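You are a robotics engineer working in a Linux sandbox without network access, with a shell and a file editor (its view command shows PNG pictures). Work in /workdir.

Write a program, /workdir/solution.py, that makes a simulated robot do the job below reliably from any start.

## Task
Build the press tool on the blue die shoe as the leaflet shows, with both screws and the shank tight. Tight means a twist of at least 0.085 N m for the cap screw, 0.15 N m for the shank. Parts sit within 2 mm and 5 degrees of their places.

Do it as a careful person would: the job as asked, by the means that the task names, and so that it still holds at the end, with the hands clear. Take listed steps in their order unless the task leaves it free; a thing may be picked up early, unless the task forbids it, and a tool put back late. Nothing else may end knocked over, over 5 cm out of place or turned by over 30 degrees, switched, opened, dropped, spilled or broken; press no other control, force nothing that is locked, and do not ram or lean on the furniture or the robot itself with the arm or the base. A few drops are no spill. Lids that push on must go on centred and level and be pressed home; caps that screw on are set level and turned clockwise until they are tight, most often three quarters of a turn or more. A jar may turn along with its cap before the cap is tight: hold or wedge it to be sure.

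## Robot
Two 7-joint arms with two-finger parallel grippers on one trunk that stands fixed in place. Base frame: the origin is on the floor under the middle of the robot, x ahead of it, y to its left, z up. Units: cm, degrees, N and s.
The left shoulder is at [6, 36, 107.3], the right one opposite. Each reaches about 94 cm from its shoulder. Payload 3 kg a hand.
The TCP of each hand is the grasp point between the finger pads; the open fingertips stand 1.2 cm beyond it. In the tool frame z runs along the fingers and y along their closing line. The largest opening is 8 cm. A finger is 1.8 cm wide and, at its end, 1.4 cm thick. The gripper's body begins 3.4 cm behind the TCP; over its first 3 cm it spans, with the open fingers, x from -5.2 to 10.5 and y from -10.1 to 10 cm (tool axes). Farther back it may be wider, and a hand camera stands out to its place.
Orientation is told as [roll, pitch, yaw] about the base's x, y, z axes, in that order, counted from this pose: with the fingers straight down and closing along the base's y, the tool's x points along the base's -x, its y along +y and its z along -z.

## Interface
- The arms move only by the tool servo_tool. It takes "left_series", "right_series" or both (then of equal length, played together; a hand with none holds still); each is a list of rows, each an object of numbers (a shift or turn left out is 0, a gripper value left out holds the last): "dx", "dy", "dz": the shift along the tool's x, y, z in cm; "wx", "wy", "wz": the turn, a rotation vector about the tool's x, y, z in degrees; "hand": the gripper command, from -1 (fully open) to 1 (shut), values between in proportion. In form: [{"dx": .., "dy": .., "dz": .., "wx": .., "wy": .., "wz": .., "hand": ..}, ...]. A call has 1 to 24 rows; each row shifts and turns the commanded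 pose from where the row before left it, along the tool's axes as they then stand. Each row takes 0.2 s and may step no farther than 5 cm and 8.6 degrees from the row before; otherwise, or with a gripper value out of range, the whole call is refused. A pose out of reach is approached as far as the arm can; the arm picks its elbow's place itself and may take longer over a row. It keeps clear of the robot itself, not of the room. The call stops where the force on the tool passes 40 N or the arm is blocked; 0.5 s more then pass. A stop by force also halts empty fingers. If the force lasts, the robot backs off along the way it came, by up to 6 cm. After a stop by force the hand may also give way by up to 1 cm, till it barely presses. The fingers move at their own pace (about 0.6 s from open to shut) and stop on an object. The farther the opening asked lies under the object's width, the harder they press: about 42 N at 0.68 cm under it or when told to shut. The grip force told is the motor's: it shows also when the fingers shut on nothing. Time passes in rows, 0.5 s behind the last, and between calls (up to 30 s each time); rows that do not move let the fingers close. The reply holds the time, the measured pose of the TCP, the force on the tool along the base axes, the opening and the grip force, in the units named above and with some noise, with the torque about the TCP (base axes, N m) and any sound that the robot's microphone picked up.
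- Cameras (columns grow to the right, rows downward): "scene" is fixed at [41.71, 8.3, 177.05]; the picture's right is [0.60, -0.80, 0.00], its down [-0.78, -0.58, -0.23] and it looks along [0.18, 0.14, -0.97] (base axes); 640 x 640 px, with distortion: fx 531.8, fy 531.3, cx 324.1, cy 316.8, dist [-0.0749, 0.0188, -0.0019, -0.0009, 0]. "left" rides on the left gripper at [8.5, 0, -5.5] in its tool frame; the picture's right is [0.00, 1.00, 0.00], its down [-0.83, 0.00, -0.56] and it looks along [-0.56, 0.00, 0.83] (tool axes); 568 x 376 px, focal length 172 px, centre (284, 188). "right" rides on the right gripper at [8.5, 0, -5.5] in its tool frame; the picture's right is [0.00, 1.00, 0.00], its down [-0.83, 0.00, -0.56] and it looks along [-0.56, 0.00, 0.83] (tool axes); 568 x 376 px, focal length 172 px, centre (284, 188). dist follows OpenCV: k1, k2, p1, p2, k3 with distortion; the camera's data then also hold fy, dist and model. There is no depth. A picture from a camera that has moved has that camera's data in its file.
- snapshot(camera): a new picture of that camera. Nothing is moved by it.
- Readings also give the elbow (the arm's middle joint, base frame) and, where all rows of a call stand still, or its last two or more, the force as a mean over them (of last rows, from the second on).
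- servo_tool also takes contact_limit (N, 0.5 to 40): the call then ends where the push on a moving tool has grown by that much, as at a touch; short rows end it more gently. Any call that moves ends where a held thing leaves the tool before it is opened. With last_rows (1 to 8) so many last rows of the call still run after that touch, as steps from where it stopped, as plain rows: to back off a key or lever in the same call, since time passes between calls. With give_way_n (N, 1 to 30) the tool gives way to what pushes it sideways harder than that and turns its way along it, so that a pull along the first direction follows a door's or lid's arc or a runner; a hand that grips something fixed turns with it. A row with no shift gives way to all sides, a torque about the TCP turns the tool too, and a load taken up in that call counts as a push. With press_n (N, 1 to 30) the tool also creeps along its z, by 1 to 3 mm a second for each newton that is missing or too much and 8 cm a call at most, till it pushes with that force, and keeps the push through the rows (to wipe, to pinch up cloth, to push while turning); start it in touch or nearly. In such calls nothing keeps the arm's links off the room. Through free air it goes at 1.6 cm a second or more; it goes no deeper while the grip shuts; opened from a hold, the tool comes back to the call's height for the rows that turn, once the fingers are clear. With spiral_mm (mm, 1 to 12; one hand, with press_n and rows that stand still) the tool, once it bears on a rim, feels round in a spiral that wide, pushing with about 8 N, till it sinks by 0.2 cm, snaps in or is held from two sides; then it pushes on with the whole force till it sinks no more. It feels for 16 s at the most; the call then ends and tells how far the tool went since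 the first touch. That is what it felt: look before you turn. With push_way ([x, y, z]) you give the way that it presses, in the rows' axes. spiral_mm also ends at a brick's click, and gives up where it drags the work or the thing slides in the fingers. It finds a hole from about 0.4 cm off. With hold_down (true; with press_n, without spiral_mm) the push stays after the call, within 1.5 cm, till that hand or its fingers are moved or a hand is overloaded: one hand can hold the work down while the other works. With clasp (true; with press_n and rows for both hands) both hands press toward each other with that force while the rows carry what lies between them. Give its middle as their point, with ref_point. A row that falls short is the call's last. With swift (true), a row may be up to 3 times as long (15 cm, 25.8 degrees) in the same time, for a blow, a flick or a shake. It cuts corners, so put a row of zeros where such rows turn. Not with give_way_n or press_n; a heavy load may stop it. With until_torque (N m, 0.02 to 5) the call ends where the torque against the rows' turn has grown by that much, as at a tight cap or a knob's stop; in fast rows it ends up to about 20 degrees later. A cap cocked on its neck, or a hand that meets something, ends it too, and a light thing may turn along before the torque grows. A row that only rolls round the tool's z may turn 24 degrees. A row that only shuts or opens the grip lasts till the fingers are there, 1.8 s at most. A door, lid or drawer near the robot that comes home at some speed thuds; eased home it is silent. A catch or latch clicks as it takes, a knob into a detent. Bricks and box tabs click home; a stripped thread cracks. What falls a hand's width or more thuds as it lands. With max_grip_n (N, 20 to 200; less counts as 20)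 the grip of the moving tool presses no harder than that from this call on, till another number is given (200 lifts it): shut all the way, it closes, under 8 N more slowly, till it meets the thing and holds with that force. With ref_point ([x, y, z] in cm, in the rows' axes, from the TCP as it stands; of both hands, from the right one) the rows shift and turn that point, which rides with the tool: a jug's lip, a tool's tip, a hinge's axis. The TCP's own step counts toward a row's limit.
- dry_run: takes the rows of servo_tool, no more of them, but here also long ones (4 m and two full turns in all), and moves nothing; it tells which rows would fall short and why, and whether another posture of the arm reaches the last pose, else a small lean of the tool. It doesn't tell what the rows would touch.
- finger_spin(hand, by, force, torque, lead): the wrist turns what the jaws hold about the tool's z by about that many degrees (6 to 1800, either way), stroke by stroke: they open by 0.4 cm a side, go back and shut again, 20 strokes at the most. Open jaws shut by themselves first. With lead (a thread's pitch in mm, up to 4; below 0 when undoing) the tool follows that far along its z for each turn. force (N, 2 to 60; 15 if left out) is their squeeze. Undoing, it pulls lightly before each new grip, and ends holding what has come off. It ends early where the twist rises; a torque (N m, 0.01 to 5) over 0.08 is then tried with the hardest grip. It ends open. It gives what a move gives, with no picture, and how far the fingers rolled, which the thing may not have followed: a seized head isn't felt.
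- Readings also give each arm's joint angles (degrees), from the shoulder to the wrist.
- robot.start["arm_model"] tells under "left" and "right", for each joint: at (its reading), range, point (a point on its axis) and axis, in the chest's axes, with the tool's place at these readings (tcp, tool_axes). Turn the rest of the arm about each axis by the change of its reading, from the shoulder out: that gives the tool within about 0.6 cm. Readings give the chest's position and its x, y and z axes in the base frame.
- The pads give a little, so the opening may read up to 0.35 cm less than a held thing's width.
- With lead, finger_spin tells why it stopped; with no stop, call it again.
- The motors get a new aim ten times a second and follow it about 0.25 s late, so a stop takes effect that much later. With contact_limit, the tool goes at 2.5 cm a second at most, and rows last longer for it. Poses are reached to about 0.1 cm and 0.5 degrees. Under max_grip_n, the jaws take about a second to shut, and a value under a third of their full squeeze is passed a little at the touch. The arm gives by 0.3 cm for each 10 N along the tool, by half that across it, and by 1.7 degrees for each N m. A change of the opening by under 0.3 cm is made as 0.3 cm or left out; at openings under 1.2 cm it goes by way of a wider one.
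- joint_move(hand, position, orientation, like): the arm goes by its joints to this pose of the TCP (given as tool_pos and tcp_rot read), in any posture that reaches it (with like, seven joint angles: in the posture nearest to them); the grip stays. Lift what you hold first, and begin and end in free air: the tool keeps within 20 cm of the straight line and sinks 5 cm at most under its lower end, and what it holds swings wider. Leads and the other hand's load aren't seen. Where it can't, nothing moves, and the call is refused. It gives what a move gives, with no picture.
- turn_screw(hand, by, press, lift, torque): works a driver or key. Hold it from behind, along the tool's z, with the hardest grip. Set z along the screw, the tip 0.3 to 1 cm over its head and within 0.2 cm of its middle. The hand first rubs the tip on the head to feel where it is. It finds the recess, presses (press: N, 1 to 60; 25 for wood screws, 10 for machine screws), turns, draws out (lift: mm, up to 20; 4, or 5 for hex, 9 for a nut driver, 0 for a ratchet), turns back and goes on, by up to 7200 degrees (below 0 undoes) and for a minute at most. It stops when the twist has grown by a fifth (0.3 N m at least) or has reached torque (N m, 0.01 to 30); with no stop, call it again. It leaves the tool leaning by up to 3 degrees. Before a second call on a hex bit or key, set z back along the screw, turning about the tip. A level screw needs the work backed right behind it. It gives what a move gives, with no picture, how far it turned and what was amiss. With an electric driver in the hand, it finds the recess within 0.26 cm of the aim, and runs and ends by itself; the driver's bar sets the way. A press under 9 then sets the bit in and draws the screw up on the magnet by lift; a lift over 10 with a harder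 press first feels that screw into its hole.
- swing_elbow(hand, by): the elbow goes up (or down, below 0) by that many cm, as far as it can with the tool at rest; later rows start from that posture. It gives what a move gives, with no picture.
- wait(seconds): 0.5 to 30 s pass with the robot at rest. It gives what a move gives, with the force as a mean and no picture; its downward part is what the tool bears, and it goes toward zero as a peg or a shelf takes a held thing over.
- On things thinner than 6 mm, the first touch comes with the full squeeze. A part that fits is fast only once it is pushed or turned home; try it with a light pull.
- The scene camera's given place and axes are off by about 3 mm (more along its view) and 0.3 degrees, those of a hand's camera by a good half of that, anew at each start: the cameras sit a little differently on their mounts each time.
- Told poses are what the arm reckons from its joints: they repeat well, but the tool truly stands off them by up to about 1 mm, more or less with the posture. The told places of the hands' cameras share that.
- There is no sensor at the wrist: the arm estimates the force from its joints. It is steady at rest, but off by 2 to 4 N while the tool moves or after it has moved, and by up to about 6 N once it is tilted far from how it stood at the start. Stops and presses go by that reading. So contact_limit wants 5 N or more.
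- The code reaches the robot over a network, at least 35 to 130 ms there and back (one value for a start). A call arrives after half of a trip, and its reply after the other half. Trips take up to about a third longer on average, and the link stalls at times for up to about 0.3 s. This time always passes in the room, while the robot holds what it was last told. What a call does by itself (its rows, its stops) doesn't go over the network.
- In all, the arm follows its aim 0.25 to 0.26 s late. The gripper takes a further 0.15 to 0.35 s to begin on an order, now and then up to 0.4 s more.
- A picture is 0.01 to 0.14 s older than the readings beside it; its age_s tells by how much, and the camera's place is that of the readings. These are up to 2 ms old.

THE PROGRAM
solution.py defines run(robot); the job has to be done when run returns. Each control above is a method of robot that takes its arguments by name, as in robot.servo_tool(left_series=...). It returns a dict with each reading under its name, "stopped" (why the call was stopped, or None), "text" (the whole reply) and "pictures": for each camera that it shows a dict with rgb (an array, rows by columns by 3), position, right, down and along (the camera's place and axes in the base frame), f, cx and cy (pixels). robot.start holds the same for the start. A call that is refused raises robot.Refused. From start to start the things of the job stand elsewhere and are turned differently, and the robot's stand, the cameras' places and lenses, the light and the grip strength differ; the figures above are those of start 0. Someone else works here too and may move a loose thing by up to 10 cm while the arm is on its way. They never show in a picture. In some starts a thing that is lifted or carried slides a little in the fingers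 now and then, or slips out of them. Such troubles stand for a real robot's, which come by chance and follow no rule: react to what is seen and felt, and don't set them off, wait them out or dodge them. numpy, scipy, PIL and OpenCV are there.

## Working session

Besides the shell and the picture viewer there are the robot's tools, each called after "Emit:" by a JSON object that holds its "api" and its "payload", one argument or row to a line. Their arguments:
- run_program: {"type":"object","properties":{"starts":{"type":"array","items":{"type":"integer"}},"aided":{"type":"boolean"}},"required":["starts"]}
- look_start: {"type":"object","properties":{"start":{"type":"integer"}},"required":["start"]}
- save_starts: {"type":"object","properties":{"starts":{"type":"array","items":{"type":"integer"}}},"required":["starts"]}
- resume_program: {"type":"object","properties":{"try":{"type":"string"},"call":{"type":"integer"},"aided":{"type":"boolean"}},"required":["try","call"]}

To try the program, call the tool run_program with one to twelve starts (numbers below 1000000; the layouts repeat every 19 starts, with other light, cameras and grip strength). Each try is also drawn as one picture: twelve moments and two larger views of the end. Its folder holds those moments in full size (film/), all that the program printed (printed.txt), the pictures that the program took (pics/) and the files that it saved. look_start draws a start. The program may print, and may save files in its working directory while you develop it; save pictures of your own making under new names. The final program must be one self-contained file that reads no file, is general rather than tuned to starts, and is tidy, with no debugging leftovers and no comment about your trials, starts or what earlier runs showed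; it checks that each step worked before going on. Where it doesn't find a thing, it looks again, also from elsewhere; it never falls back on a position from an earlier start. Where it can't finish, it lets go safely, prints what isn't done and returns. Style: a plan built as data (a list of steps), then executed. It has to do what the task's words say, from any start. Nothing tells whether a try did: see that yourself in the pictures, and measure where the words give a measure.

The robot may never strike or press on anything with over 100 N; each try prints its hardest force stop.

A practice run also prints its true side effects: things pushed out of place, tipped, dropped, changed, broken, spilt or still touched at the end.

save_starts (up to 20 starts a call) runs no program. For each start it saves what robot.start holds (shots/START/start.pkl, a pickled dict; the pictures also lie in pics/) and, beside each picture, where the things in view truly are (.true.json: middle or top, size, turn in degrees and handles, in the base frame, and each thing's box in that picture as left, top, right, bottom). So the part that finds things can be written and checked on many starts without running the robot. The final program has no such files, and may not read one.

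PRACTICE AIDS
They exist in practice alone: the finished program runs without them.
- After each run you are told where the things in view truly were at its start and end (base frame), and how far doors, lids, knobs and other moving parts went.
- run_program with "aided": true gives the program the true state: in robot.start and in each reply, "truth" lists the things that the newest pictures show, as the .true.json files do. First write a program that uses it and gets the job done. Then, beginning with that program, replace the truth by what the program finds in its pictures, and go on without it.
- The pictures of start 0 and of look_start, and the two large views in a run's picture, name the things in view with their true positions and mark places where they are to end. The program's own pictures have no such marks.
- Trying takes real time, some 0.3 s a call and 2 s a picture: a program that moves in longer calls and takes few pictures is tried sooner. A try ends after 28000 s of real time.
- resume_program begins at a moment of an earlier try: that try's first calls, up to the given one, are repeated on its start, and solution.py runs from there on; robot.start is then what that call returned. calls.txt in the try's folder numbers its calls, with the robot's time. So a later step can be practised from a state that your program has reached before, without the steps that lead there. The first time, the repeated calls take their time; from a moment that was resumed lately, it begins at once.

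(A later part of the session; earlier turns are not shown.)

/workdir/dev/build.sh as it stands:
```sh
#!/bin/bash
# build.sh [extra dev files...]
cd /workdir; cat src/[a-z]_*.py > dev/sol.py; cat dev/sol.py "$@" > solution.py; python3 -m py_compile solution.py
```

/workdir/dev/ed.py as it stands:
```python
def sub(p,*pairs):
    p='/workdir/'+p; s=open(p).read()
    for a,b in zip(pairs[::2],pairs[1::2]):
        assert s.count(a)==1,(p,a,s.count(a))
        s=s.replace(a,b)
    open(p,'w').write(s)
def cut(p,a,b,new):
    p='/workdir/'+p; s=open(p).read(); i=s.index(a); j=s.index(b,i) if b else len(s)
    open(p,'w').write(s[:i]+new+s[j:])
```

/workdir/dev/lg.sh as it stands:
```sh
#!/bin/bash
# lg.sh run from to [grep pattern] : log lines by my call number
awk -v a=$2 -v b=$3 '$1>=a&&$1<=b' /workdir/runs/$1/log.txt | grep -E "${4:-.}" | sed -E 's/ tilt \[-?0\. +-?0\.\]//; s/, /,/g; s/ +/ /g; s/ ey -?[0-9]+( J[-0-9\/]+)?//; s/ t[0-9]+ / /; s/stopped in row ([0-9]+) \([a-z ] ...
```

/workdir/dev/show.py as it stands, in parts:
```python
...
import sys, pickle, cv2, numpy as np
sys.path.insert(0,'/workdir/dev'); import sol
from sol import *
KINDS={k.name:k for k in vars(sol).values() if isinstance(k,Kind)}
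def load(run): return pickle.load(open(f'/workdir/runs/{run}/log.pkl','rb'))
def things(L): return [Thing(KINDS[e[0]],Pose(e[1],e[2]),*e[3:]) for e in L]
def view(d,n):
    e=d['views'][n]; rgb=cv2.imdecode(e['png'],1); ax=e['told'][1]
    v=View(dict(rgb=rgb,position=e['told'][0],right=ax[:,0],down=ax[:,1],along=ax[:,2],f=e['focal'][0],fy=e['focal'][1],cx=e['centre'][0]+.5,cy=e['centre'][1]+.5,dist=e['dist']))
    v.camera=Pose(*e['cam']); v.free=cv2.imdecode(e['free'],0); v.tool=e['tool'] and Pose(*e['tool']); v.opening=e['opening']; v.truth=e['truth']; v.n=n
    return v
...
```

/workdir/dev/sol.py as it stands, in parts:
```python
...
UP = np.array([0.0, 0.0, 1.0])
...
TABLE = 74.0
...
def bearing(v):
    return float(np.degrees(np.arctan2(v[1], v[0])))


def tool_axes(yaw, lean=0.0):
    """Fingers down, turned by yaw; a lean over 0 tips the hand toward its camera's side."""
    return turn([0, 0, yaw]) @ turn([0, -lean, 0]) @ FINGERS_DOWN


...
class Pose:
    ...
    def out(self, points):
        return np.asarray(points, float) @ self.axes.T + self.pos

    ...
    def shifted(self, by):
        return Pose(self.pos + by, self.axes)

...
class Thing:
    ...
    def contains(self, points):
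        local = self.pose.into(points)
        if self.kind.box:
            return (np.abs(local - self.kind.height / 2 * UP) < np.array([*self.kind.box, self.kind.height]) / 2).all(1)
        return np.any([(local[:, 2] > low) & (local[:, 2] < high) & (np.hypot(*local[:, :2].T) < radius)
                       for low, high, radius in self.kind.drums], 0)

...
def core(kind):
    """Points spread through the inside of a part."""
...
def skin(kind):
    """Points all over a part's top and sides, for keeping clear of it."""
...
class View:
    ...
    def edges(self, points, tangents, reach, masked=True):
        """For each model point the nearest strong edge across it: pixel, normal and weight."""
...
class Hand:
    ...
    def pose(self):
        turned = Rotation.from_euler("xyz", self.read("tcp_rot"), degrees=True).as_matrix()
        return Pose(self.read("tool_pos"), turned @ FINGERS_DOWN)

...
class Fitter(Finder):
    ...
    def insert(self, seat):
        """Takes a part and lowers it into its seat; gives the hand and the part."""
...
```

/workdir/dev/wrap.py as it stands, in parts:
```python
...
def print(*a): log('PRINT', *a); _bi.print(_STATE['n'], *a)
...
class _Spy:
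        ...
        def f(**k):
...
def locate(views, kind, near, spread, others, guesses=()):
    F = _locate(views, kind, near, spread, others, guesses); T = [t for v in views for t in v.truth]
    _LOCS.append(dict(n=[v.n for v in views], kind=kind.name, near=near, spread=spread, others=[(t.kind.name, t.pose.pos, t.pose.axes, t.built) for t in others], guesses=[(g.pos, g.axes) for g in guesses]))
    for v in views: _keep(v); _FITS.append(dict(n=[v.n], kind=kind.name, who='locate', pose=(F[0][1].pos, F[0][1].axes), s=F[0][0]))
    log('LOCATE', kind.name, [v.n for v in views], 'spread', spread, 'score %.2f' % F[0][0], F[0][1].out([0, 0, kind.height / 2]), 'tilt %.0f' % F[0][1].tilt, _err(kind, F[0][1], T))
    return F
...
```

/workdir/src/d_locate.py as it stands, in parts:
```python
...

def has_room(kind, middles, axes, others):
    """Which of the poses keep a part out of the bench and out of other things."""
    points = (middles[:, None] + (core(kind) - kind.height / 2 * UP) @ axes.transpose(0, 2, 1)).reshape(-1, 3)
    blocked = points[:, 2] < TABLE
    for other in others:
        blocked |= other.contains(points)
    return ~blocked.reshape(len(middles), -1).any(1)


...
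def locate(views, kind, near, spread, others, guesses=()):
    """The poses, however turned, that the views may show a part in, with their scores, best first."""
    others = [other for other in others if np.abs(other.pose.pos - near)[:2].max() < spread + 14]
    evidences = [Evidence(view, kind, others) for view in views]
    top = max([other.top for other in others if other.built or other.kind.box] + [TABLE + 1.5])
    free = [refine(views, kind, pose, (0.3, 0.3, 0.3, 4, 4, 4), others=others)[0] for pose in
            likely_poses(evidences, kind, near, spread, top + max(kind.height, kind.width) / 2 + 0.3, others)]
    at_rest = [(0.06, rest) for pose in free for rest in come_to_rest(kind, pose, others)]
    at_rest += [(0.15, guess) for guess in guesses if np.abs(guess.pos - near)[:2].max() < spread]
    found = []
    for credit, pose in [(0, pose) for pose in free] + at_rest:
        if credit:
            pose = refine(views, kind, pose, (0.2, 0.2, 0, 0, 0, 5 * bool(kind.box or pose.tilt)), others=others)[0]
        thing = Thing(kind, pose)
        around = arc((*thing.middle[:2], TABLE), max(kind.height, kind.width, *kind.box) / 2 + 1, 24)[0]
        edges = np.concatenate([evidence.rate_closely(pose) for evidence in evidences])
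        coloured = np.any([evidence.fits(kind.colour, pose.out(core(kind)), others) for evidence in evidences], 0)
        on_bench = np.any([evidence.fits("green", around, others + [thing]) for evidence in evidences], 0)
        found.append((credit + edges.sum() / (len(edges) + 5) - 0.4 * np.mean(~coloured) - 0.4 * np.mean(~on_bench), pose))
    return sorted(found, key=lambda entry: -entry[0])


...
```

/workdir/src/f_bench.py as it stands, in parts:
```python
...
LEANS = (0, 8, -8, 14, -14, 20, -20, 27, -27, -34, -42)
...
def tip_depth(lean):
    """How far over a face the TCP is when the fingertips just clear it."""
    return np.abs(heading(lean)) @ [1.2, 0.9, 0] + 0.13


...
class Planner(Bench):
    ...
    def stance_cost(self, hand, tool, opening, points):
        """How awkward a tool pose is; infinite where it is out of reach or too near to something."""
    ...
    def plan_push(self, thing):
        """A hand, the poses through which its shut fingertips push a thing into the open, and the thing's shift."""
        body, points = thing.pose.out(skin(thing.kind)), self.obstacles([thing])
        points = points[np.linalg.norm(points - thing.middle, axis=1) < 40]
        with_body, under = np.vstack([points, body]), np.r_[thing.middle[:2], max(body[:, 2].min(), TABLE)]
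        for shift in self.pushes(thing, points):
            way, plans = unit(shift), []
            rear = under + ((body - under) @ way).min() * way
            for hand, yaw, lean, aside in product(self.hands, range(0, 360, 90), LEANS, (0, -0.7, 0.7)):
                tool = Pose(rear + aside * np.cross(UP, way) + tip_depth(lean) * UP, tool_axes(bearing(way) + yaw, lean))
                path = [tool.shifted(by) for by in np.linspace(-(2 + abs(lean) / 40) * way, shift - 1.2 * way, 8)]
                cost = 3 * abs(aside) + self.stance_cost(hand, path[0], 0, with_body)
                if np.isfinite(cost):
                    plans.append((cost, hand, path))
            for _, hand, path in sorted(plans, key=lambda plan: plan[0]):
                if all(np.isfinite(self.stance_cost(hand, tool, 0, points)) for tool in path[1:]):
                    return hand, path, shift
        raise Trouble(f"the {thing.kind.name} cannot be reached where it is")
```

Emit:
{"api": "run_program", "payload": {
  "starts": [100,101,102,103,104,105,106,107,108,109]
}}

```text
start 100: the program ran to its end; ended at 1466 s after 874 calls; force stops 0; side effects: none; picture: runs/028_start100/film.png
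truly, at the start (base frame, cm): guide pillar middle [65.5, 29.1, 79.3], turned -103.0 degrees; die bush middle [61.5, 5.3, 75.1], turned -152.0 degrees; die spring middle [73.7, 21.7, 75.5], turned 176.0 degrees; punch middle [64.5, 24.7, 77.3], turned -103.0 degrees; guide pillar middle [60.8, 30.2, 79.3], turned -103.0 degrees; die bush middle [57.9, 0.0, 75.1], turned -81.0 degrees; die spring middle [88.5, 13.6, 75.5], turned 107.0 degrees; punch middle [59.8, 25.8, 77.3], turned -103.0 degrees; stripper plate middle [61.3, -13.4, 75.8], turned -116.0 degrees; punch plate middle [67.8, -16.6, 76.0], turned -116.0 degrees; clamp bridge middle [74.3, -19.7, 76.3], turned -116.0 degrees; cap screw middle [63.6, 20.8, 76.7], turned -103.0 degrees; cap screw middle [58.9, 21.9, 76.7], turned -103.0 degrees; shank middle [60.1, 16.5, 77.6], turned -103.0 degrees; white tool block middle [61.5, 22.3, 75.3], turned -103.0 degrees; wooden rest middle [67.8, -16.6, 74.7], turned -116.0 degrees
truly, at the end (base frame, cm): guide pillar middle [71.0, 13.2, 79.0], turned -101.0 degrees; die spring middle [71.0, 0.8, 80.0], turned 166.0 degrees; guide pillar middle [71.0, 0.8, 79.0], turned -124.0 degrees; die spring middle [71.0, 13.2, 80.0], turned 157.0 degrees; stripper plate middle [71.0, 7.0, 78.1], turned -89.0 degrees; punch plate middle [71.0, 6.9, 82.1], turned -90.0 degrees; clamp bridge middle [71.0, 7.0, 83.6], turned -90.0 degrees; cap screw middle [71.0, 3.2, 83.6], turned -136.0 degrees; cap screw middle [71.0, 10.6, 83.6], turned -147.0 degrees; shank middle [71.0, 7.0, 85.6], turned -108.0 degrees; wooden rest middle [67.8, -16.6, 74.7], turned -116.0 degrees; hex driver middle [86.4, -21.8, 80.9], turned -82.0 degrees; new wheel middle [70.0, 72.0,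 75.6], turned -90.0 degrees; driver stand middle [86.3, -22.1, 76.0], turned -82.0 degrees
871 The press tool is built.

start 101: the program ran to its end; ended at 1682 s after 994 calls; force stops 1, the hardest at 40 N; side effects: none; picture: runs/028_start101/film.png
truly, at the start (base frame, cm): guide pillar middle [54.3, 24.7, 79.3], turned -89.0 degrees; die bush middle [69.7, -3.1, 75.1], turned -24.0 degrees; die spring middle [55.5, 4.1, 75.5], turned -103.0 degrees; punch middle [54.4, 20.2, 77.3], turned -89.0 degrees; guide pillar middle [49.5, 24.6, 79.3], turned -89.0 degrees; die bush middle [72.3, -15.1, 75.1], turned 129.0 degrees; die spring middle [67.3, 24.3, 75.5], turned 25.0 degrees; punch middle [49.6, 20.1, 77.3], turned -89.0 degrees; stripper plate middle [48.2, -33.1, 75.8], turned -108.0 degrees; punch plate middle [55.1, -35.4, 76.0], turned -108.0 degrees; clamp bridge middle [61.9, -37.7, 76.3], turned -108.0 degrees; cap screw middle [54.5, 16.2, 76.7], turned -89.0 degrees; cap screw middle [49.7, 16.1, 76.7], turned -89.0 degrees; shank middle [52.2, 11.1, 77.6], turned -89.0 degrees; white tool block middle [52.0, 17.1, 75.3], turned -89.0 degrees; hex driver middle [74.8, -33.0, 80.9], turned -111.0 degrees
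truly, at the end (base frame, cm): guide pillar middle [61.0, -19.2, 79.0], turned -124.0 degrees; die spring middle [61.0, -19.2, 80.0], turned 0.0 degrees; stripper plate middle [61.0, -13.0, 78.1], turned -89.0 degrees; punch plate middle [60.9, -13.0, 82.1], turned -90.0 degrees; clamp bridge middle [61.0, -13.0, 83.6], turned -90.0 degrees; cap screw middle [60.9, -16.7, 83.6], turned -154.0 degrees; shank middle [61.0, -13.0, 85.6], turned -107.0 degrees; wheel guard middle [65.0, 73.0, 85.6], turned -90.0 degrees; worn wheel middle [65.0, 73.0, 83.0], turned -90.0 degrees; new wheel middle [60.0, 52.0, 75.6], turned -90.0 degrees; hex driver middle [75.0, -33.0, 80.9], turned -111.0 degrees; wooden rest middle [55.1, -35.4, 74.7], turned -108.0 degrees; driver stand middle [75.0, -32.9, 76.0], turned -111.0 degrees
171 put in the right die bush: the die bush is no longer where it was
466 put in the right punch: the left arm did not get there: stopped in row 12 (left hand): the held thing left the tool
991 The press tool is built.

start 102: the program ran to its end; ended at 1498 s after 867 calls; force stops 0; side effects: none; picture: runs/028_start102/film.png
truly, at the start (base frame, cm): guide pillar middle [56.2, 31.7, 79.3], turned -115.0 degrees; die bush middle [52.9, 10.1, 75.1], turned 76.0 degrees; die spring middle [69.8, 6.6, 75.5], turned 34.0 degrees; punch middle [54.3, 27.6, 77.3], turned -115.0 degrees; guide pillar middle [51.9, 33.7, 79.3], turned -115.0 degrees; die bush middle [54.3, 1.1, 75.1], turned -19.0 degrees; die spring middle [49.5, -1.9, 75.5], turned 17.0 degrees; punch middle [49.9, 29.6, 77.3], turned -115.0 degrees; stripper plate middle [48.1, -18.4, 75.8], turned -108.0 degrees; punch plate middle [54.9, -20.6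, 76.0], turned -108.0 degrees; clamp bridge middle [61.8, -22.9, 76.3], turned -108.0 degrees; cap screw middle [52.6, 24.0, 76.7], turned -115.0 degrees; cap screw middle [48.2, 26.0, 76.7], turned -115.0 degrees; shank middle [48.3, 20.5, 77.6], turned -115.0 degrees; hex driver middle [83.2, -24.4, 80.9], turned -108.0 degrees; white tool block middle [50.8, 25.9, 75.3], turned -115.0 degrees
truly, at the end (base frame, cm): guide pillar middle [61.0, -4.2, 79.0], turned -146.0 degrees; die spring middle [61.0, -4.2, 80.0], turned 81.0 degrees; guide pillar middle [61.0, 8.2, 79.0], turned -146.0 degrees; die spring middle [61.0, 8.2, 80.0], turned 65.0 degrees; stripper plate middle [61.0, 2.0, 78.1], turned -89.0 degrees; punch plate middle [61.0, 2.0, 82.1], turned -90.0 degrees; clamp bridge middle [61.0, 2.0, 83.6], turned -90.0 degrees; cap screw middle [61.0, -1.7, 83.6], turned 176.0 degrees; cap screw middle [61.0, 5.7, 83.6], turned -166.0 degrees; shank middle [61.0, 2.0, 85.6], turned -128.0 degrees; new wheel middle [60.0, 67.0, 75.6], turned -90.0 degrees; wooden rest middle [54.9, -20.6, 74.7], turned -108.0 degrees; hex driver middle [83.6, -24.2, 80.9], turned -108.0 degrees; wheel guard middle [65.0, 88.0, 85.6], turned -90.0 degrees; driver stand middle [83.4, -24.3, 76.0], turned -108.0 degrees; worn wheel middle [65.0, 88.0, 83.0], turned -90.0 degrees
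368 put in the punch plate: the punch plate does not go in
864 The press tool is built.

start 103: the program ran to its end; ended at 1478 s after 845 calls; force stops 0; side effects: none; picture: runs/028_start103/film.png
truly, at the start (base frame, cm): guide pillar middle [54.7, 20.8, 79.3], turned -109.0 degrees; die bush middle [60.0, 19.6, 75.1], turned -100.0 degrees; die spring middle [51.5, 37.3, 75.5], turned -32.0 degrees; punch middle [53.2, 16.6, 77.3], turned -109.0 degrees; guide pillar middle [50.2, 22.4, 79.3], turned -109.0 degrees; die bush middle [65.0, 32.3, 75.1], turned -153.0 degrees; die spring middle [42.8, 30.3, 75.5], turned -42.0 degrees; punch middle [48.7, 18.2, 77.3], turned -109.0 degrees; stripper plate middle [51.8, -26.4, 75.8], turned -101.0 degrees; punch plate middle [58.9, -27.9, 76.0], turned -101.0 degrees; clamp bridge middle [66.0, -29.3, 76.3], turned -101.0 degrees; cap screw middle [51.9, 12.8, 76.7], turned -109.0 degrees; cap screw middle [47.4, 14.4, 76.7], turned -109.0 degrees; shank middle [48.0, 8.9, 77.6], turned -109.0 degrees; hex driver middle [74.5, -11.8, 80.9], turned -63.0 degrees; driver stand middle [74.6, -11.6, 76.0], turned -63.0 degrees
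truly, at the end (base frame, cm): guide pillar middle [61.0, -4.2, 79.0], turned -124.0 degrees; die spring middle [61.0, 8.2, 80.0], turned -61.0 degrees; guide pillar middle [61.0, 8.2, 79.0], turned -124.0 degrees; die spring middle [61.0, -4.2, 80.0], turned -73.0 degrees; stripper plate middle [61.0, 2.0, 78.1], turned -89.0 degrees; punch plate middle [61.0, 2.0, 82.1], turned -90.0 degrees; clamp bridge middle [61.0, 2.0, 83.6], turned -90.0 degrees; cap screw middle [61.0, 5.7, 83.6], turned -164.0 degrees; cap screw middle [61.0, -1.7, 83.6], turned -159.0 degrees; shank middle [61.0, 2.0, 85.6], turned -137.0 degrees; wooden rest middle [58.9, -27.9, 74.7], turned -101.0 degrees; new wheel middle [60.0, 67.0, 75.6], turned -90.0 degrees; hex driver middle [74.6, -11.6, 80.9], turned -63.0 degrees; wheel guard middle [65.0, 88.0, 85.6], turned -90.0 degrees; worn wheel middle [65.0, 88.0, 83.0], turned -90.0 degrees; driver stand middle [74.6, -11.6, 76.0], turned -63.0 degrees
842 The press tool is built.

start 104: the program ran to its end; ended at 1498 s after 878 calls; force stops 0; side effects: none; picture: runs/028_start104/film.png
truly, at the start (base frame, cm): guide pillar middle [54.9, 16.7, 79.3], turned -87.0 degrees; die bush middle [55.4, -7.7, 75.1], turned -20.0 degrees; die spring middle [60.6, 30.5, 75.5], turned -170.0 degrees; punch middle [55.2, 12.2, 77.3], turned -87.0 degrees; guide pillar middle [50.1, 16.5, 79.3], turned -87.0 degrees; die bush middle [75.1, -3.1, 75.1], turned 143.0 degrees; die spring middle [62.0, 2.6, 75.5], turned -152.0 degrees; punch middle [50.4, 12.0, 77.3], turned -87.0 degrees; stripper plate middle [52.6, -42.4, 75.8], turned -83.0 degrees; punch plate middle [59.7, -41.5, 76.0], turned -83.0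 degrees; clamp bridge middle [66.9, -40.6, 76.3], turned -83.0 degrees; cap screw middle [55.4, 8.3, 76.7], turned -87.0 degrees; cap screw middle [50.6, 8.0, 76.7], turned -87.0 degrees; shank middle [53.3, 3.1, 77.6], turned -87.0 degrees; hex driver middle [77.3, -35.6, 80.9], turned -122.0 degrees; white tool block middle [52.9, 9.1, 75.3], turned -87.0 degrees
truly, at the end (base frame, cm): guide pillar middle [66.1, -19.2, 79.0], turned -124.0 degrees; die spring middle [66.0, -6.8, 80.0], turned 161.0 degrees; guide pillar middle [66.0, -6.8, 79.0], turned -124.0 degrees; die spring middle [66.0, -19.2, 80.0], turned 139.0 degrees; stripper plate middle [66.0, -13.0, 78.1], turned -89.0 degrees; punch plate middle [66.0, -13.0, 82.1], turned -90.0 degrees; clamp bridge middle [66.0, -13.0, 83.6], turned -90.0 degrees; cap screw middle [66.1, -16.7, 83.6], turned -148.0 degrees; cap screw middle [66.0, -9.3, 83.6], turned -100.0 degrees; shank middle [66.0, -13.0, 85.6], turned -97.0 degrees; wheel guard middle [70.0, 73.0, 85.6], turned -90.0 degrees; wooden rest middle [59.7, -41.5, 74.7], turned -83.0 degrees; new wheel middle [65.0, 52.0, 75.6], turned -90.0 degrees; worn wheel middle [70.0, 73.0, 83.0], turned -90.0 degrees; hex driver middle [77.6, -35.7, 80.9], turned -122.0 degrees; driver stand middle [77.5, -35.7, 76.0], turned -122.0 degrees
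875 The press tool is built.

start 105: the program ran to its end; ended at 1607 s after 939 calls; force stops 0; side effects: none; picture: runs/028_start105/film.png
truly, at the start (base frame, cm): guide pillar middle [76.3, 28.8, 79.3], turned -121.0 degrees; die bush middle [87.1, -14.8, 75.1], turned -84.0 degrees; die spring middle [79.7, 7.8, 75.5], turned -120.0 degrees; punch middle [74.0, 24.9, 77.3], turned -121.0 degrees; guide pillar middle [72.2, 31.3, 79.3], turned -121.0 degrees; die bush middle [70.6, 6.4, 75.1], turned -142.0 degrees; die spring middle [61.4, 0.3, 75.5], turned 16.0 degrees; punch middle [69.9, 27.4, 77.3], turned -121.0 degrees; stripper plate middle [61.2, -27.5, 75.8], turned -93.0 degrees; punch plate middle [68.4, -27.9, 76.0], turned -93.0 degrees; clamp bridge middle [75.6, -28.3, 76.3], turned -93.0 degrees; cap screw middle [71.9, 21.5, 76.7], turned -121.0 degrees; cap screw middle [67.8, 24.0, 76.7], turned -121.0 degrees; shank middle [67.3, 18.5, 77.6], turned -121.0 degrees; white tool block middle [70.4, 23.6, 75.3], turned -121.0 degrees; wooden rest middle [68.4, -27.9, 74.7], turned -93.0 degrees
truly, at the end (base frame, cm): guide pillar middle [71.0, -1.8, 79.0], turned -146.0 degrees; die spring middle [70.9, -14.2, 80.0], turned -114.0 degrees; guide pillar middle [70.9, -14.2, 79.0], turned -101.0 degrees; die spring middle [71.0, -1.8, 80.0], turned -15.0 degrees; stripper plate middle [71.0, -8.0, 78.1], turned -90.0 degrees; punch plate middle [70.9, -8.0, 82.1], turned -90.0 degrees; clamp bridge middle [71.0, -8.1, 83.6], turned -91.0 degrees; cap screw middle [70.9, -4.3, 83.6], turned -178.0 degrees; cap screw middle [70.9, -11.7, 83.6], turned -161.0 degrees; shank middle [71.0, -8.1, 85.6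], turned -138.0 degrees; new wheel middle [70.0, 57.0, 75.6], turned -90.0 degrees; hex driver middle [85.9, -37.3, 80.9], turned -99.0 degrees; wheel guard middle [75.0, 78.0, 85.6], turned -90.0 degrees; wooden rest middle [68.4, -27.9, 74.7], turned -93.0 degrees; worn wheel middle [75.0, 78.0, 83.0], turned -90.0 degrees; driver stand middle [85.9, -37.4, 76.0], turned -99.0 degrees
375 put in the punch plate: the right arm did not get there: stopped in row 4 (right hand): the held thing left the tool
936 The press tool is built.

start 106: the program ran to its end; ended at 1450 s after 845 calls; force stops 0; side effects: none; picture: runs/028_start106/film.png
truly, at the start (base frame, cm): guide pillar middle [69.5, 39.9, 79.3], turned -74.0 degrees; die bush middle [75.2, -4.7, 75.1], turned -127.0 degrees; die spring middle [49.1, 8.8, 75.5], turned 61.0 degrees; punch middle [70.7, 35.5, 77.3], turned -74.0 degrees; guide pillar middle [64.9, 38.5, 79.3], turned -74.0 degrees; die bush middle [54.2, 16.8, 75.1], turned -138.0 degrees; die spring middle [49.7, 32.1, 75.5], turned 51.0 degrees; punch middle [66.1, 34.2, 77.3], turned -74.0 degrees; stripper plate middle [52.3, -18.7, 75.8], turned -100.0 degrees; punch plate middle [59.4, -19.9, 76.0], turned -100.0 degrees; clamp bridge middle [66.5, -21.2, 76.3], turned -100.0 degrees; cap screw middle [71.9, 31.7, 76.7], turned -74.0 degrees; cap screw middle [67.3, 30.4, 76.7], turned -74.0 degrees; shank middle [71.0, 26.2, 77.6], turned -74.0 degrees; white tool block middle [69.3, 32.0, 75.3], turned -74.0 degrees; wooden rest middle [59.4, -19.9, 74.7], turned -100.0 degrees
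truly, at the end (base frame, cm): guide pillar middle [66.0, 8.2, 79.0], turned -101.0 degrees; die spring middle [66.0, -4.2, 80.0], turned 61.0 degrees; guide pillar middle [66.0, -4.2, 79.0], turned -101.0 degrees; die spring middle [66.0, 8.2, 80.0], turned 31.0 degrees; stripper plate middle [66.0, 2.0, 78.1], turned -89.0 degrees; punch plate middle [66.0, 2.0, 82.1], turned -90.0 degrees; clamp bridge middle [66.0, 2.0, 83.6], turned -90.0 degrees; cap screw middle [66.0, -1.7, 83.6], turned -141.0 degrees; cap screw middle [66.0, 5.7, 83.6], turned -113.0 degrees; shank middle [66.0, 2.0, 85.6], turned -88.0 degrees; new wheel middle [65.0, 67.0, 75.6], turned -90.0 degrees; hex driver middle [80.3, -22.3, 80.9], turned -59.0 degrees; wooden rest middle [59.4, -19.9, 74.7], turned -100.0 degrees; driver stand middle [80.5, -22.3, 76.0], turned -59.0 degrees; wheel guard middle [70.0, 88.0, 85.6], turned -90.0 degrees; white tool block middle [69.3, 32.0, 75.3], turned -74.0 degrees
842 The press tool is built.

start 107: the program ran to its end; ended at 1463 s after 870 calls; force stops 0; side effects: none; picture: runs/028_start107/film.png
truly, at the start (base frame, cm): guide pillar middle [73.3, 40.9, 79.3], turned -108.0 degrees; die bush middle [54.9, 11.6, 75.1], turned -100.0 degrees; die spring middle [80.7, 9.2, 75.5], turned 126.0 degrees; punch middle [71.9, 36.6, 77.3], turned -108.0 degrees; guide pillar middle [68.7, 42.4, 79.3], turned -108.0 degrees; die bush middle [82.3, -2.5, 75.1], turned -123.0 degrees; die spring middle [65.4, 21.0, 75.5], turned 25.0 degrees; punch middle [67.3, 38.1, 77.3], turned -108.0 degrees; stripper plate middle [59.1, -14.3, 75.8], turned -90.0 degrees; punch plate middle [66.3, -14.2, 76.0], turned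 -90.0 degrees; clamp bridge middle [73.5, -14.2, 76.3], turned -90.0 degrees; cap screw middle [70.6, 32.8, 76.7], turned -108.0 degrees; cap screw middle [66.0, 34.3, 76.7], turned -108.0 degrees; shank middle [66.8, 28.8, 77.6], turned -108.0 degrees; white tool block middle [68.6, 34.5, 75.3], turned -108.0 degrees; wooden rest middle [66.3, -14.2, 74.7], turned -90.0 degrees
truly, at the end (base frame, cm): guide pillar middle [71.1, 0.8, 79.0], turned -146.0 degrees; die spring middle [71.0, 0.8, 80.0], turned -164.0 degrees; guide pillar middle [71.0, 13.2, 79.0], turned -124.0 degrees; die spring middle [71.0, 13.2, 80.0], turned 26.0 degrees; stripper plate middle [71.0, 7.0, 78.1], turned -89.0 degrees; punch plate middle [71.0, 7.0, 82.1], turned -90.0 degrees; clamp bridge middle [71.0, 7.0, 83.6], turned -90.0 degrees; cap screw middle [71.0, 10.7, 83.6], turned -153.0 degrees; cap screw middle [71.0, 3.3, 83.6], turned -164.0 degrees; shank middle [71.0, 7.0, 85.6], turned -128.0 degrees; wooden rest middle [66.3, -14.2, 74.7], turned -90.0 degrees; new wheel middle [70.0, 72.0, 75.6], turned -90.0 degrees; white tool block middle [68.6, 34.5, 75.3], turned -108.0 degrees; hex driver middle [86.9, -11.0, 80.9], turned -98.0 degrees
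867 The press tool is built.

start 108: the program ran to its end; ended at 1715 s after 1037 calls; force stops 0; side effects: none; picture: runs/028_start108/film.png
truly, at the start (base frame, cm): guide pillar middle [82.2, 31.5, 79.3], turned -89.0 degrees; die bush middle [90.9, 20.9, 75.1], turned -96.0 degrees; die spring middle [82.8, 37.4, 75.5], turned 61.0 degrees; punch middle [82.3, 27.0, 77.3], turned -89.0 degrees; guide pillar middle [77.4, 31.4, 79.3], turned -89.0 degrees; die bush middle [69.3, 2.6, 75.1], turned -149.0 degrees; die spring middle [68.4, -14.7, 75.5], turned 6.0 degrees; punch middle [77.5, 26.9, 77.3], turned -89.0 degrees; stripper plate middle [65.9, -30.7, 75.8], turned -104.0 degrees; punch plate middle [72.9, -32.5, 76.0], turned -104.0 degrees; clamp bridge middle [79.8, -34.3, 76.3], turned -104.0 degrees; cap screw middle [82.3, 23.0, 76.7], turned -89.0 degrees; cap screw middle [77.5, 22.9, 76.7], turned -89.0 degrees; shank middle [80.0, 18.0, 77.6], turned -89.0 degrees; wooden rest middle [72.9, -32.5, 74.7], turned -104.0 degrees; hex driver middle [92.0, -16.0, 80.9], turned -82.0 degrees
truly, at the end (base frame, cm): guide pillar middle [76.0, -9.2, 79.0], turned -79.0 degrees; die spring middle [76.0, 3.2, 80.0], turned 77.0 degrees; guide pillar middle [76.0, 3.2, 79.0], turned -101.0 degrees; die spring middle [76.0, -9.2, 80.0], turned 12.0 degrees; stripper plate middle [76.0, -3.0, 78.1], turned -89.0 degrees; punch plate middle [76.0, -3.0, 82.1], turned -90.0 degrees; clamp bridge middle [76.0, -3.0, 83.6], turned -90.0 degrees; cap screw middle [76.0, -6.7, 83.6], turned -93.0 degrees; cap screw middle [76.0, 0.7, 83.6], turned -134.0 degrees; shank middle [76.0, -3.0, 85.6], turned -97.0 degrees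; wooden rest middle [72.9, -32.5, 74.7], turned -104.0 degrees; new wheel middle [75.0, 62.0, 75.6], turned -90.0 degrees; wheel guard middle [80.0, 83.0, 85.6], turned -90.0 degrees; worn wheel middle [80.0, 83.0, 83.0], turned -90.0 degrees
415 put in the punch plate: the punch plate is not in the fingers
1034 The press tool is built.

start 109: the program ran to its end; ended at 1695 s after 977 calls; force stops 0; side effects: none; picture: runs/028_start109/film.png
truly, at the start (base frame, cm): guide pillar middle [78.0, 39.6, 79.3], turned -99.0 degrees; die bush middle [68.5, 1.4, 75.1], turned 61.0 degrees; die spring middle [89.8, 23.7, 75.5], turned 80.0 degrees; punch middle [77.3, 35.2, 77.3], turned -99.0 degrees; guide pillar middle [73.3, 40.4, 79.3], turned -99.0 degrees; die bush middle [85.9, 0.0, 75.1], turned -60.0 degrees; die spring middle [66.7, -3.7, 75.5], turned -1.0 degrees; punch middle [72.6, 35.9, 77.3], turned -99.0 degrees; stripper plate middle [66.8, -21.4, 75.8], turned -61.0 degrees; punch plate middle [73.1, -17.9, 76.0], turned -61.0 degrees; clamp bridge middle [79.3, -14.4, 76.3], turned -61.0 degrees; cap screw middle [76.7, 31.2, 76.7], turned -99.0 degrees; cap screw middle [72.0, 32.0, 76.7], turned -99.0 degrees; shank middle [73.6, 26.7, 77.6], turned -99.0 degrees; wooden rest middle [73.1, -17.9, 74.7], turned -61.0 degrees; hex driver middle [90.6, -20.3, 80.9], turned -68.0 degrees
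truly, at the end (base frame, cm): guide pillar middle [75.9, 0.8, 79.0], turned -124.0 degrees; die spring middle [76.2, 13.2, 80.0], turned -148.0 degrees; guide pillar middle [76.2, 13.1, 79.0], turned -124.0 degrees; die spring middle [75.8, 0.7, 80.0], turned -2.0 degrees; stripper plate middle [76.0, 7.0, 78.1], turned -91.0 degrees; punch plate middle [76.0, 6.9, 82.1], turned -93.0 degrees; clamp bridge middle [76.0, 6.9, 83.6], turned -93.0 degrees; cap screw middle [76.2, 10.6, 83.6], turned -145.0 degrees; cap screw middle [75.8, 3.2, 83.6], turned -162.0 degrees; shank middle [71.2, 26.3, 77.9], turned -79.0 degrees; wooden rest middle [73.1, -17.9, 74.7], turned -61.0 degrees; new wheel middle [75.0, 72.0, 75.6], turned -90.0 degrees; hex driver middle [91.1, -20.2, 80.9], turned -68.0 degrees; white tool block middle [74.5, 32.6, 75.3], turned -99.0 degrees
55 fetch each far die bush: the die bush is no longer where it was
368 put in the left die spring: the left arm did not get there: stopped in row 8 (left hand): the held thing left the tool
901 put in the shank: the left arm did not get there: stopped in row 3 (left hand): the held thing left the tool
970 put in the shank: the shank cannot be reached where it is
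970 put in the shank: the shank cannot be reached where it is
970 put in the shank: the shank cannot be reached where it is
970 put in the shank: the shank cannot be reached where it is
970 put in the shank: the shank cannot be reached where it is
970 put in the shank: the shank cannot be reached where it is
970 put in the shank: the shank cannot be reached where it is
970 put in the shank: the shank cannot be reached where it is
970 put in the shank: the shank cannot be reached where it is
970 put in the shank: the shank cannot be reached where it is
970 put in the shank: the shank cannot be reached where it is
974 Not done: put in the shank; run down the shank; tighten the shank; square up the tool
```

```bash
cd /workdir; W=200 dev/lg.sh 028_start109 895 975 'PRINT|LOCATE|PLAN|STEP|dry|!!' | uniq | head -30; echo; grep -n 'force' runs/028_start101/log.txt | cut -c1-250 | head; W=200 dev/lg.sh 028_start101 466 600 'PRINT|LOCATE|PLAN|STEP|!!'
```

```text
901 move<travel l [73.57,26.66,90.24] [0.1,0.1,-59.1] F [1.0,-0.9,-0.1] Tz -0.33 w 0.0 26.6 !! r3: the held thing left the tool
901 PRINT put in the shank: the left arm did not get there: r3: the held thing left the tool
913 LOCATE shank [907,910,913] spread 16.0 score 0.74 [71.24 26.34 77.85] tilt 90 
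922 LOCATE shank [916,919,922] spread 3.0 score 0.65 [70.63 26.74 78.08] tilt 138 
932 LOCATE shank [926,929,932] spread 3.0 score 0.66 [71.41 25.71 77.85] tilt 90 
942 LOCATE shank [936,939,942] spread 34 score 0.66 [71.51 25.6 77.64] tilt 121 
951 LOCATE shank [945,948,951] spread 3.0 score 0.70 [71.14 26.38 77.63] tilt 126 
961 LOCATE shank [955,958,961] spread 3.0 score 0.66 [71.21 26.34 77.85] tilt 90 
970 LOCATE shank [964,967,970] spread 3.0 score 0.44 [74.41 9.3 79.75] tilt 90 
970 PRINT put in the shank: the shank cannot be reached where it is
974 PRINT Not done: put in the shank; run down the shank; tighten the shank; square up the tool

419:491 t809     feel<push l contact=10 [54.44, -5.85, 75.9] [-0.2, -27.1, -27.0] F [-1.3, -1.1, 0.1] Tz 0.09 w 0.24 0.0 ey 14 J54/44/-10 !! stopped in row 9 (left hand): the force on the tool passed its limit at 40 N (the readings are from after the
466 move<travel l [58.87,-8.56,95.59] [0.0,0.1,-169.1] F [-1.1,0.3,-1.2] Tz -0.05 w 0.0 32.8 !! heard: thud r12: the held thing left the tool
466 PRINT put in the right punch: the left arm did not get there: r12: the held thing left the tool
478 LOCATE punch [472,475,478] spread 16.0 score 0.74 [54.36 -7.58 74.47] tilt 86 
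487 LOCATE punch [481,484,487] spread 3.0 score 0.76 [54.36 -7.54 74.47] tilt 86 
491 feel<push l contact=10 [54.44,-5.85,75.9] [-0.2,-27.1,-27.0] F [-1.3,-1.1,0.1] Tz 0.09 w 0.24 0.0 !! r9: the force on the tool passed its limit at 40 N (the readings are from after the stop)
503 LOCATE punch [497,500,503] spread 3.0 score 0.41 [ 47.17 -19.21 83.55] tilt 91 
513 LOCATE punch [507,510,513] spread 16.0 score 0.73 [53.67 -9.65 74.47] tilt 86 
524 LOCATE punch [518,521,524] spread 3.0 score 0.78 [53.64 -9.68 74.47] tilt 86 
541 LOCATE punch [535,538,541] spread 3.0 score 0.88 [ 52.04 -21.65 74.47] tilt 86 
547 PLAN punch right cost 27.6 [ 51.68 -23.96 75.63] yaw 81 lean 27 [ 61.84 -14.88 84.46] yaw -20 lean -59
584 STEP put in the clamp bridge
584 PLAN clamp bridge right cost 0.1 [ 61.79 -37.94 77.1 ] yaw 72 lean -0 [ 60.9 -13.38 84.4 ] yaw 90 lean -0
```

```bash
cd /workdir && python3 dev/show.py 028_start109 /tmp/a.png 3 2 134,40,434,300 916 919 922 945 948 951; W=260 dev/lg.sh 028_start101 488 493;  python3 dev/show.py 028_start101 /tmp/b.png 3 1 - 481 484 487
```

```text
488 move<travel l [56.07,-2.97,97.97] [-0.2,-24.3,-47.6] F [-0.7,-1.4,-0.2] Tz 0.15 w 0.0 34.2 
489 move<travel l [56.29,-2.39,79.62] [0.0,-27.0,-27.1] F [-0.7,-2.0,0.8] Tz 0.1 w 0.0 33.5 
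490 feel<push l contact=8 [56.23,-2.43,75.62] [0.0,-27.0,-27.1] F [-0.8,-1.5,-0.1] Tz 0.07 w 0.0 34.4 
491 feel<push l contact=10 [54.44,-5.85,75.9] [-0.2,-27.1,-27.0] F [-1.3,-1.1,0.1] Tz 0.09 w 0.24 0.0 !! r9: the force on the tool passed its limit at 40 N (the readings are from after the stop)
492 back_off<push l [54.81,-5.26,76.93] [-0.1,-27.1,-27.1] F [-2.0,-1.6,0.0] Tz 0.13 w 0.0 0.0 
493 move<travel l [54.69,-5.22,95.11] [-0.2,-27.1,-27.0] F [-0.7,-1.5,-0.5] Tz 0.07 w 0.0 0.0 
```

View /tmp/a.png

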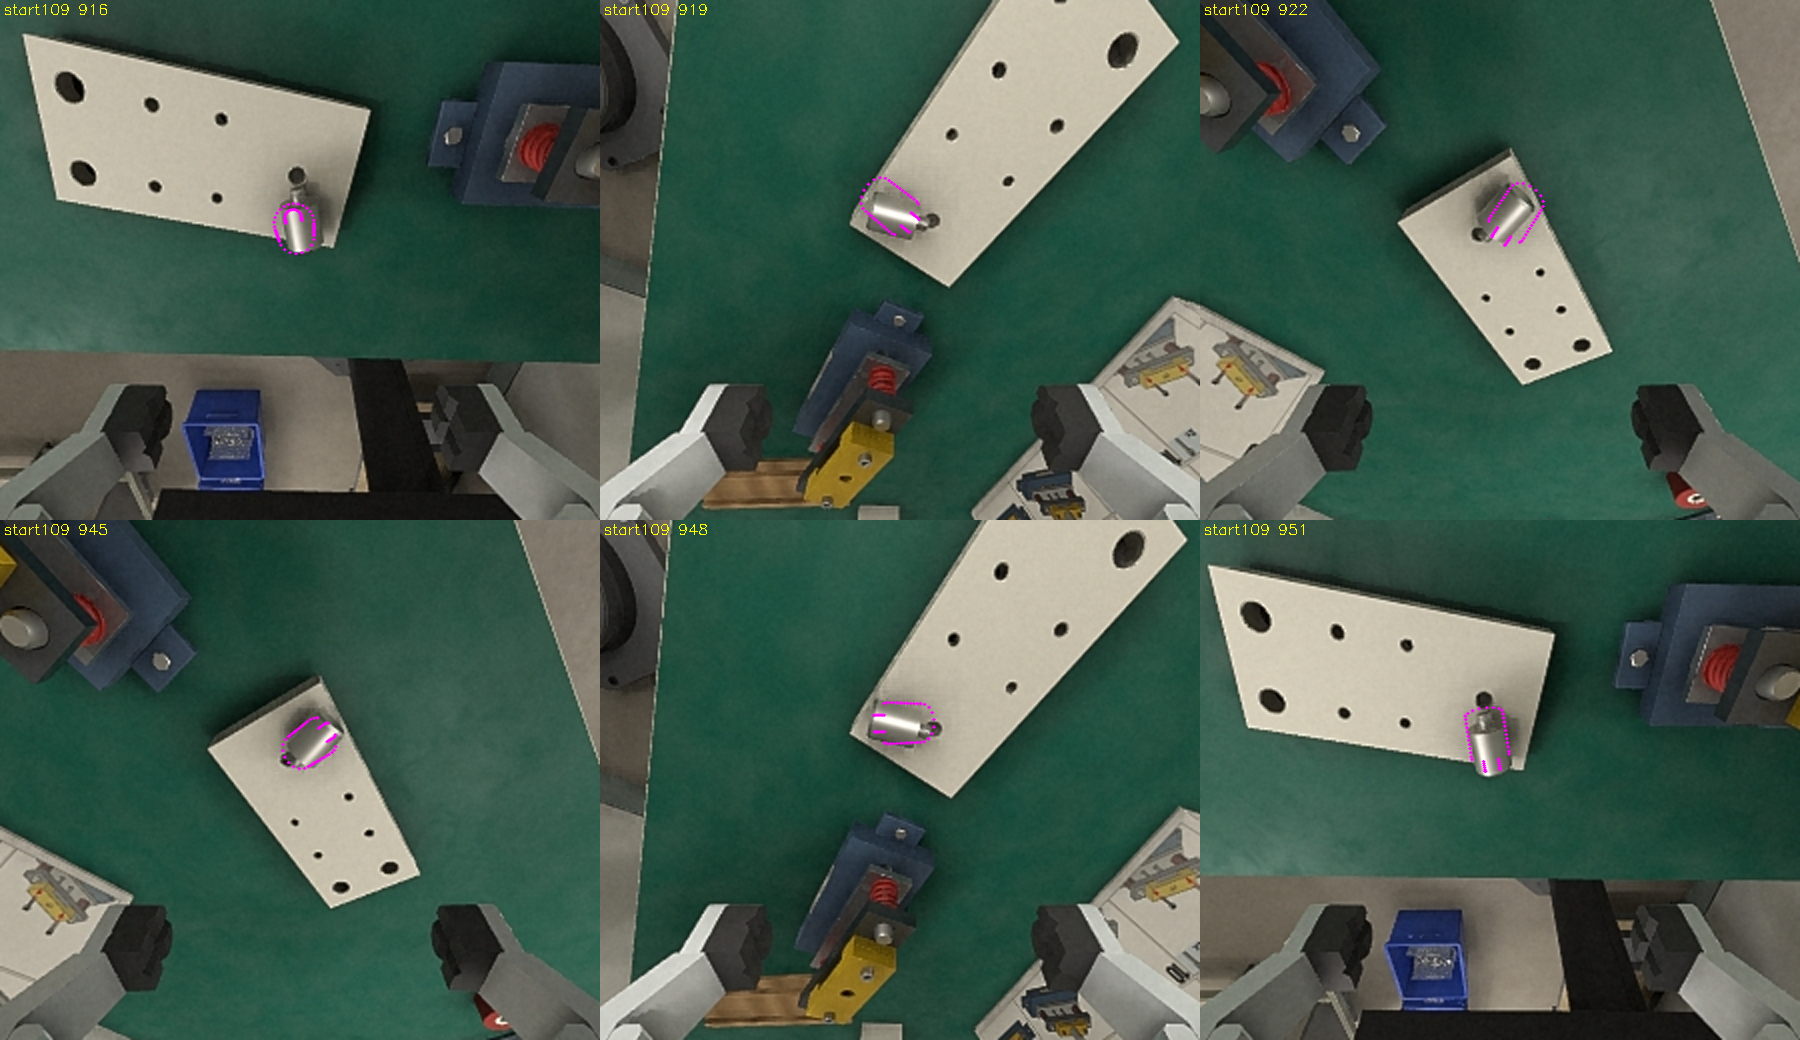

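View /tmp/b.png

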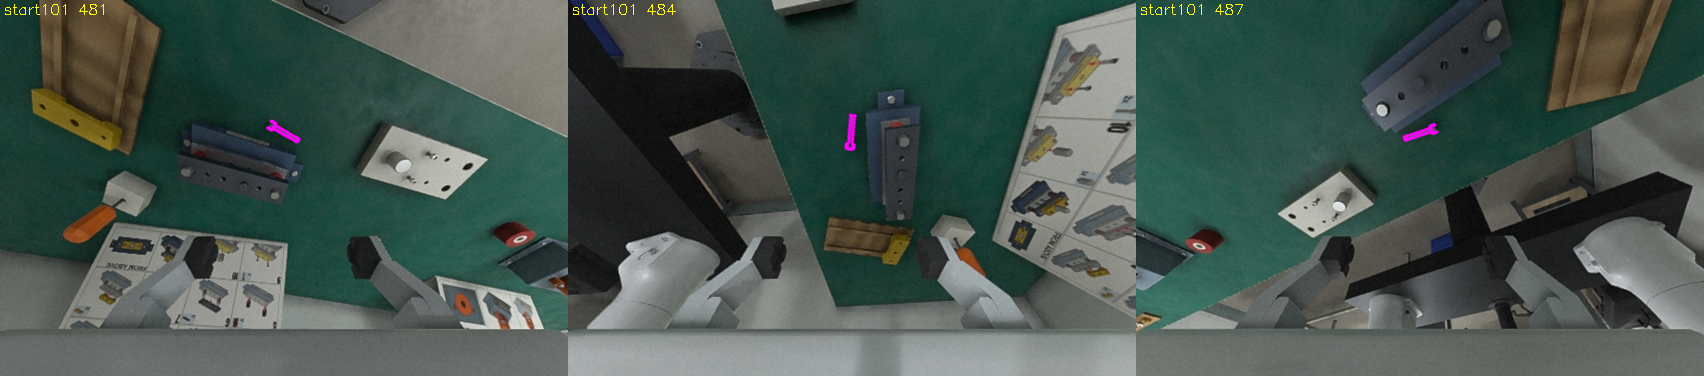

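```bash
cd /workdir && ls dev; cat > dev/t_locs.py <<'E'
# regression of locate over logged close looks: t_locs.py glob [part/parts]
import sys, glob, os; sys.path.insert(0,'/workdir/dev')
from show import *
np.set_printoptions(precision=2, suppress=True)
runs=sorted(r for g in sys.argv[1].split(',') for r in glob.glob('/workdir/runs/'+g))
if len(sys.argv)>2: a,b=map(int,sys.argv[2].split('/')); runs=runs[a::b]
for r in runs:
    r=os.path.basename(r)
    try: d=load(r)
    except Exception: continue
    for L in d.get('locs',[]):
        V=[view(d,n) for n in L['n']]; k=KINDS[L['kind']]
        old=[f for f in d['fits'] if f['who']=='locate' and f['n']==[L['n'][-1]]][0]
        if old['s']<0.5: continue
        s,p=locate(V,k,L['near'],L['spread'],things(L['others']),[Pose(*g) for g in L['guesses']])[0]
        o=Pose(*old['pose']); m=lambda p:Thing(k,p).middle
        T=[t for v in V for t in v.truth if t['name'].endswith(k.name)]
        e=lambda p:min([np.linalg.norm(m(p)-t['centre']) for t in T],default=-1)
        ch=np.linalg.norm(m(p)-m(o))>0.25 or abs(s-old['s'])>0.03
        print('*' if ch else ' ',r,L['n'][-1],k.name,L['spread'],'old %.2f t%.0f e%.2f'%(old['s'],o.tilt,e(o)),'new %.2f t%.0f e%.2f'%(s,p.tilt,e(p)),m(p),flush=True)
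E
python3 - <<'E'
import sys; sys.path.insert(0,'/workdir/dev')
from ed import *
sub('src/d_locate.py','''def has_room(kind, middles, axes, others):
    """Which of the poses keep a part out of the bench and out of other things."""
    points = (middles[:, None] + (core(kind) - kind.height / 2 * UP) @ axes.transpose(0, 2, 1)).reshape(-1, 3)
    blocked = points[:, 2] < TABLE
    for other in others:
        blocked |= other.contains(points)
    return ~blocked.reshape(len(middles), -1).any(1)
''','''def buried(points, things):
    """Which of the points lie in the bench or in one of the things."""
    return np.any([points[:, 2] < TABLE] + [thing.contains(points) for thing in things], 0)


def has_room(kind, middles, axes, others):
    """Which of the poses keep a part out of the bench and out of other things."""
    points = (middles[:, None] + (core(kind) - kind.height / 2 * UP) @ axes.transpose(0, 2, 1)).reshape(-1, 3)
    return ~buried(points, others).reshape(len(middles), -1).any(1)
''','''        found.append((credit + edges.sum() / (len(edges) + 5) - 0.4 * np.mean(~coloured) - 0.4 * np.mean(~on_bench), pose))
''','''        sunk = buried(pose.out(skin(kind)) + 0.15 * UP, others) * (pose.tilt > 12)
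        against = 0.4 * np.mean(~coloured) + 0.4 * np.mean(~on_bench) + min(2 * np.mean(sunk), 0.2)
        found.append((credit + edges.sum() / (len(edges) + 5) - against, pose))
''')
sub('src/f_bench.py','''            for hand, yaw, lean, aside in product(self.hands, range(0, 360, 90), LEANS, (0, -0.7, 0.7)):
                tool = Pose(rear + aside * np.cross(UP, way) + tip_depth(lean) * UP, tool_axes(bearing(way) + yaw, lean))
                path = [tool.shifted(by) for by in np.linspace(-(2 + abs(lean) / 40) * way, shift - 1.2 * way, 8)]
                cost = 3 * abs(aside) + self.stance_cost(hand, path[0], 0, with_body)
''','''            for hand, yaw, lean, aside in product(self.hands, range(0, 360, 90), LEANS, (0, -0.7, 0.7)):
                axes = tool_axes(bearing(way) + yaw, lean)
                tool = Pose(rear + aside * np.cross(UP, way) + tip_depth(lean) * UP, axes)
                path = [tool.shifted(by) for by in np.linspace(-(2 + abs(lean) / 40) * way, shift - 1.2 * way, 8)]
                rides_up = axes[:, 2] @ way > thing.kind.width ** 2 / 8
                cost = 3 * abs(aside) + (np.inf if rides_up else self.stance_cost(hand, path[0], 0, with_body))
''')
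E
dev/build.sh dev/wrap.py; (timeout 560 python3 dev/t_locs.py '02[3678]_*' 0/2 > /tmp/l0.txt & timeout 560 python3 dev/t_locs.py '02[3678]_*' 1/2 > /tmp/l1.txt; wait); cat /tmp/l0.txt /tmp/l1.txt | wc -l;  grep -h '^\*' /tmp/l0.txt /tmp/l1.txt
```

```text
base0.py
build.sh
c_locate.py
cal.py
drops.py
ed.py
edge.py
exp1.py
exp2.py
exp_drop.py
exp_elbow.py
fake.py
geo.py
hops.py
inject.py
lay.py
lg.sh
mini.py
mont.py
refit.py
show.py
sol.py
t_bias.py
t_end.py
t_guide.py
t_hold.py
t_locate.py
t_push.py
t_score.py
t_shank.py
t_shank2.py
t_slide.py
wrap.py
96
* 023_start19 562 cap screw 16.0 old 0.72 t107 e0.16 new 0.68 t85 e0.18 [63.53 39.76 74.42]
* 027_start41 159 guide pillar 3.0 old 0.53 t27 e1.98 new 0.49 t179 e1.82 [61.08 -4.24 80.81]
* 027_start41 918 cap screw 3.0 old 0.55 t93 e20.45 new 0.39 t85 e17.84 [53.43 20.18 77.02]
* 027_start53 74 guide pillar 16.0 old 0.64 t90 e12.02 new 0.51 t135 e16.18 [39.87 -1.08 79.91]
* 027_start53 83 guide pillar 3.0 old 0.62 t90 e11.99 new 0.42 t90 e11.99 [48.89  6.85 74.7 ]
* 028_start109 922 shank 3.0 old 0.65 t138 e-1.00 new 0.63 t103 e-1.00 [71.45 25.63 78.44]
* 028_start109 951 shank 3.0 old 0.70 t126 e-1.00 new 0.70 t90 e-1.00 [71.25 26.32 77.85]
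* 027_start38 508 punch 3.0 old 0.66 t106 e4.53 new 0.61 t106 e4.53 [68.3  10.84 77.57]
* 027_start49 470 punch 3.0 old 0.66 t104 e4.91 new 0.48 t104 e4.91 [68.16  5.69 77.09]
* 027_start49 489 punch 3.0 old 0.61 t100 e5.29 new 0.54 t95 e4.88 [68.17  5.5  77.02]
```

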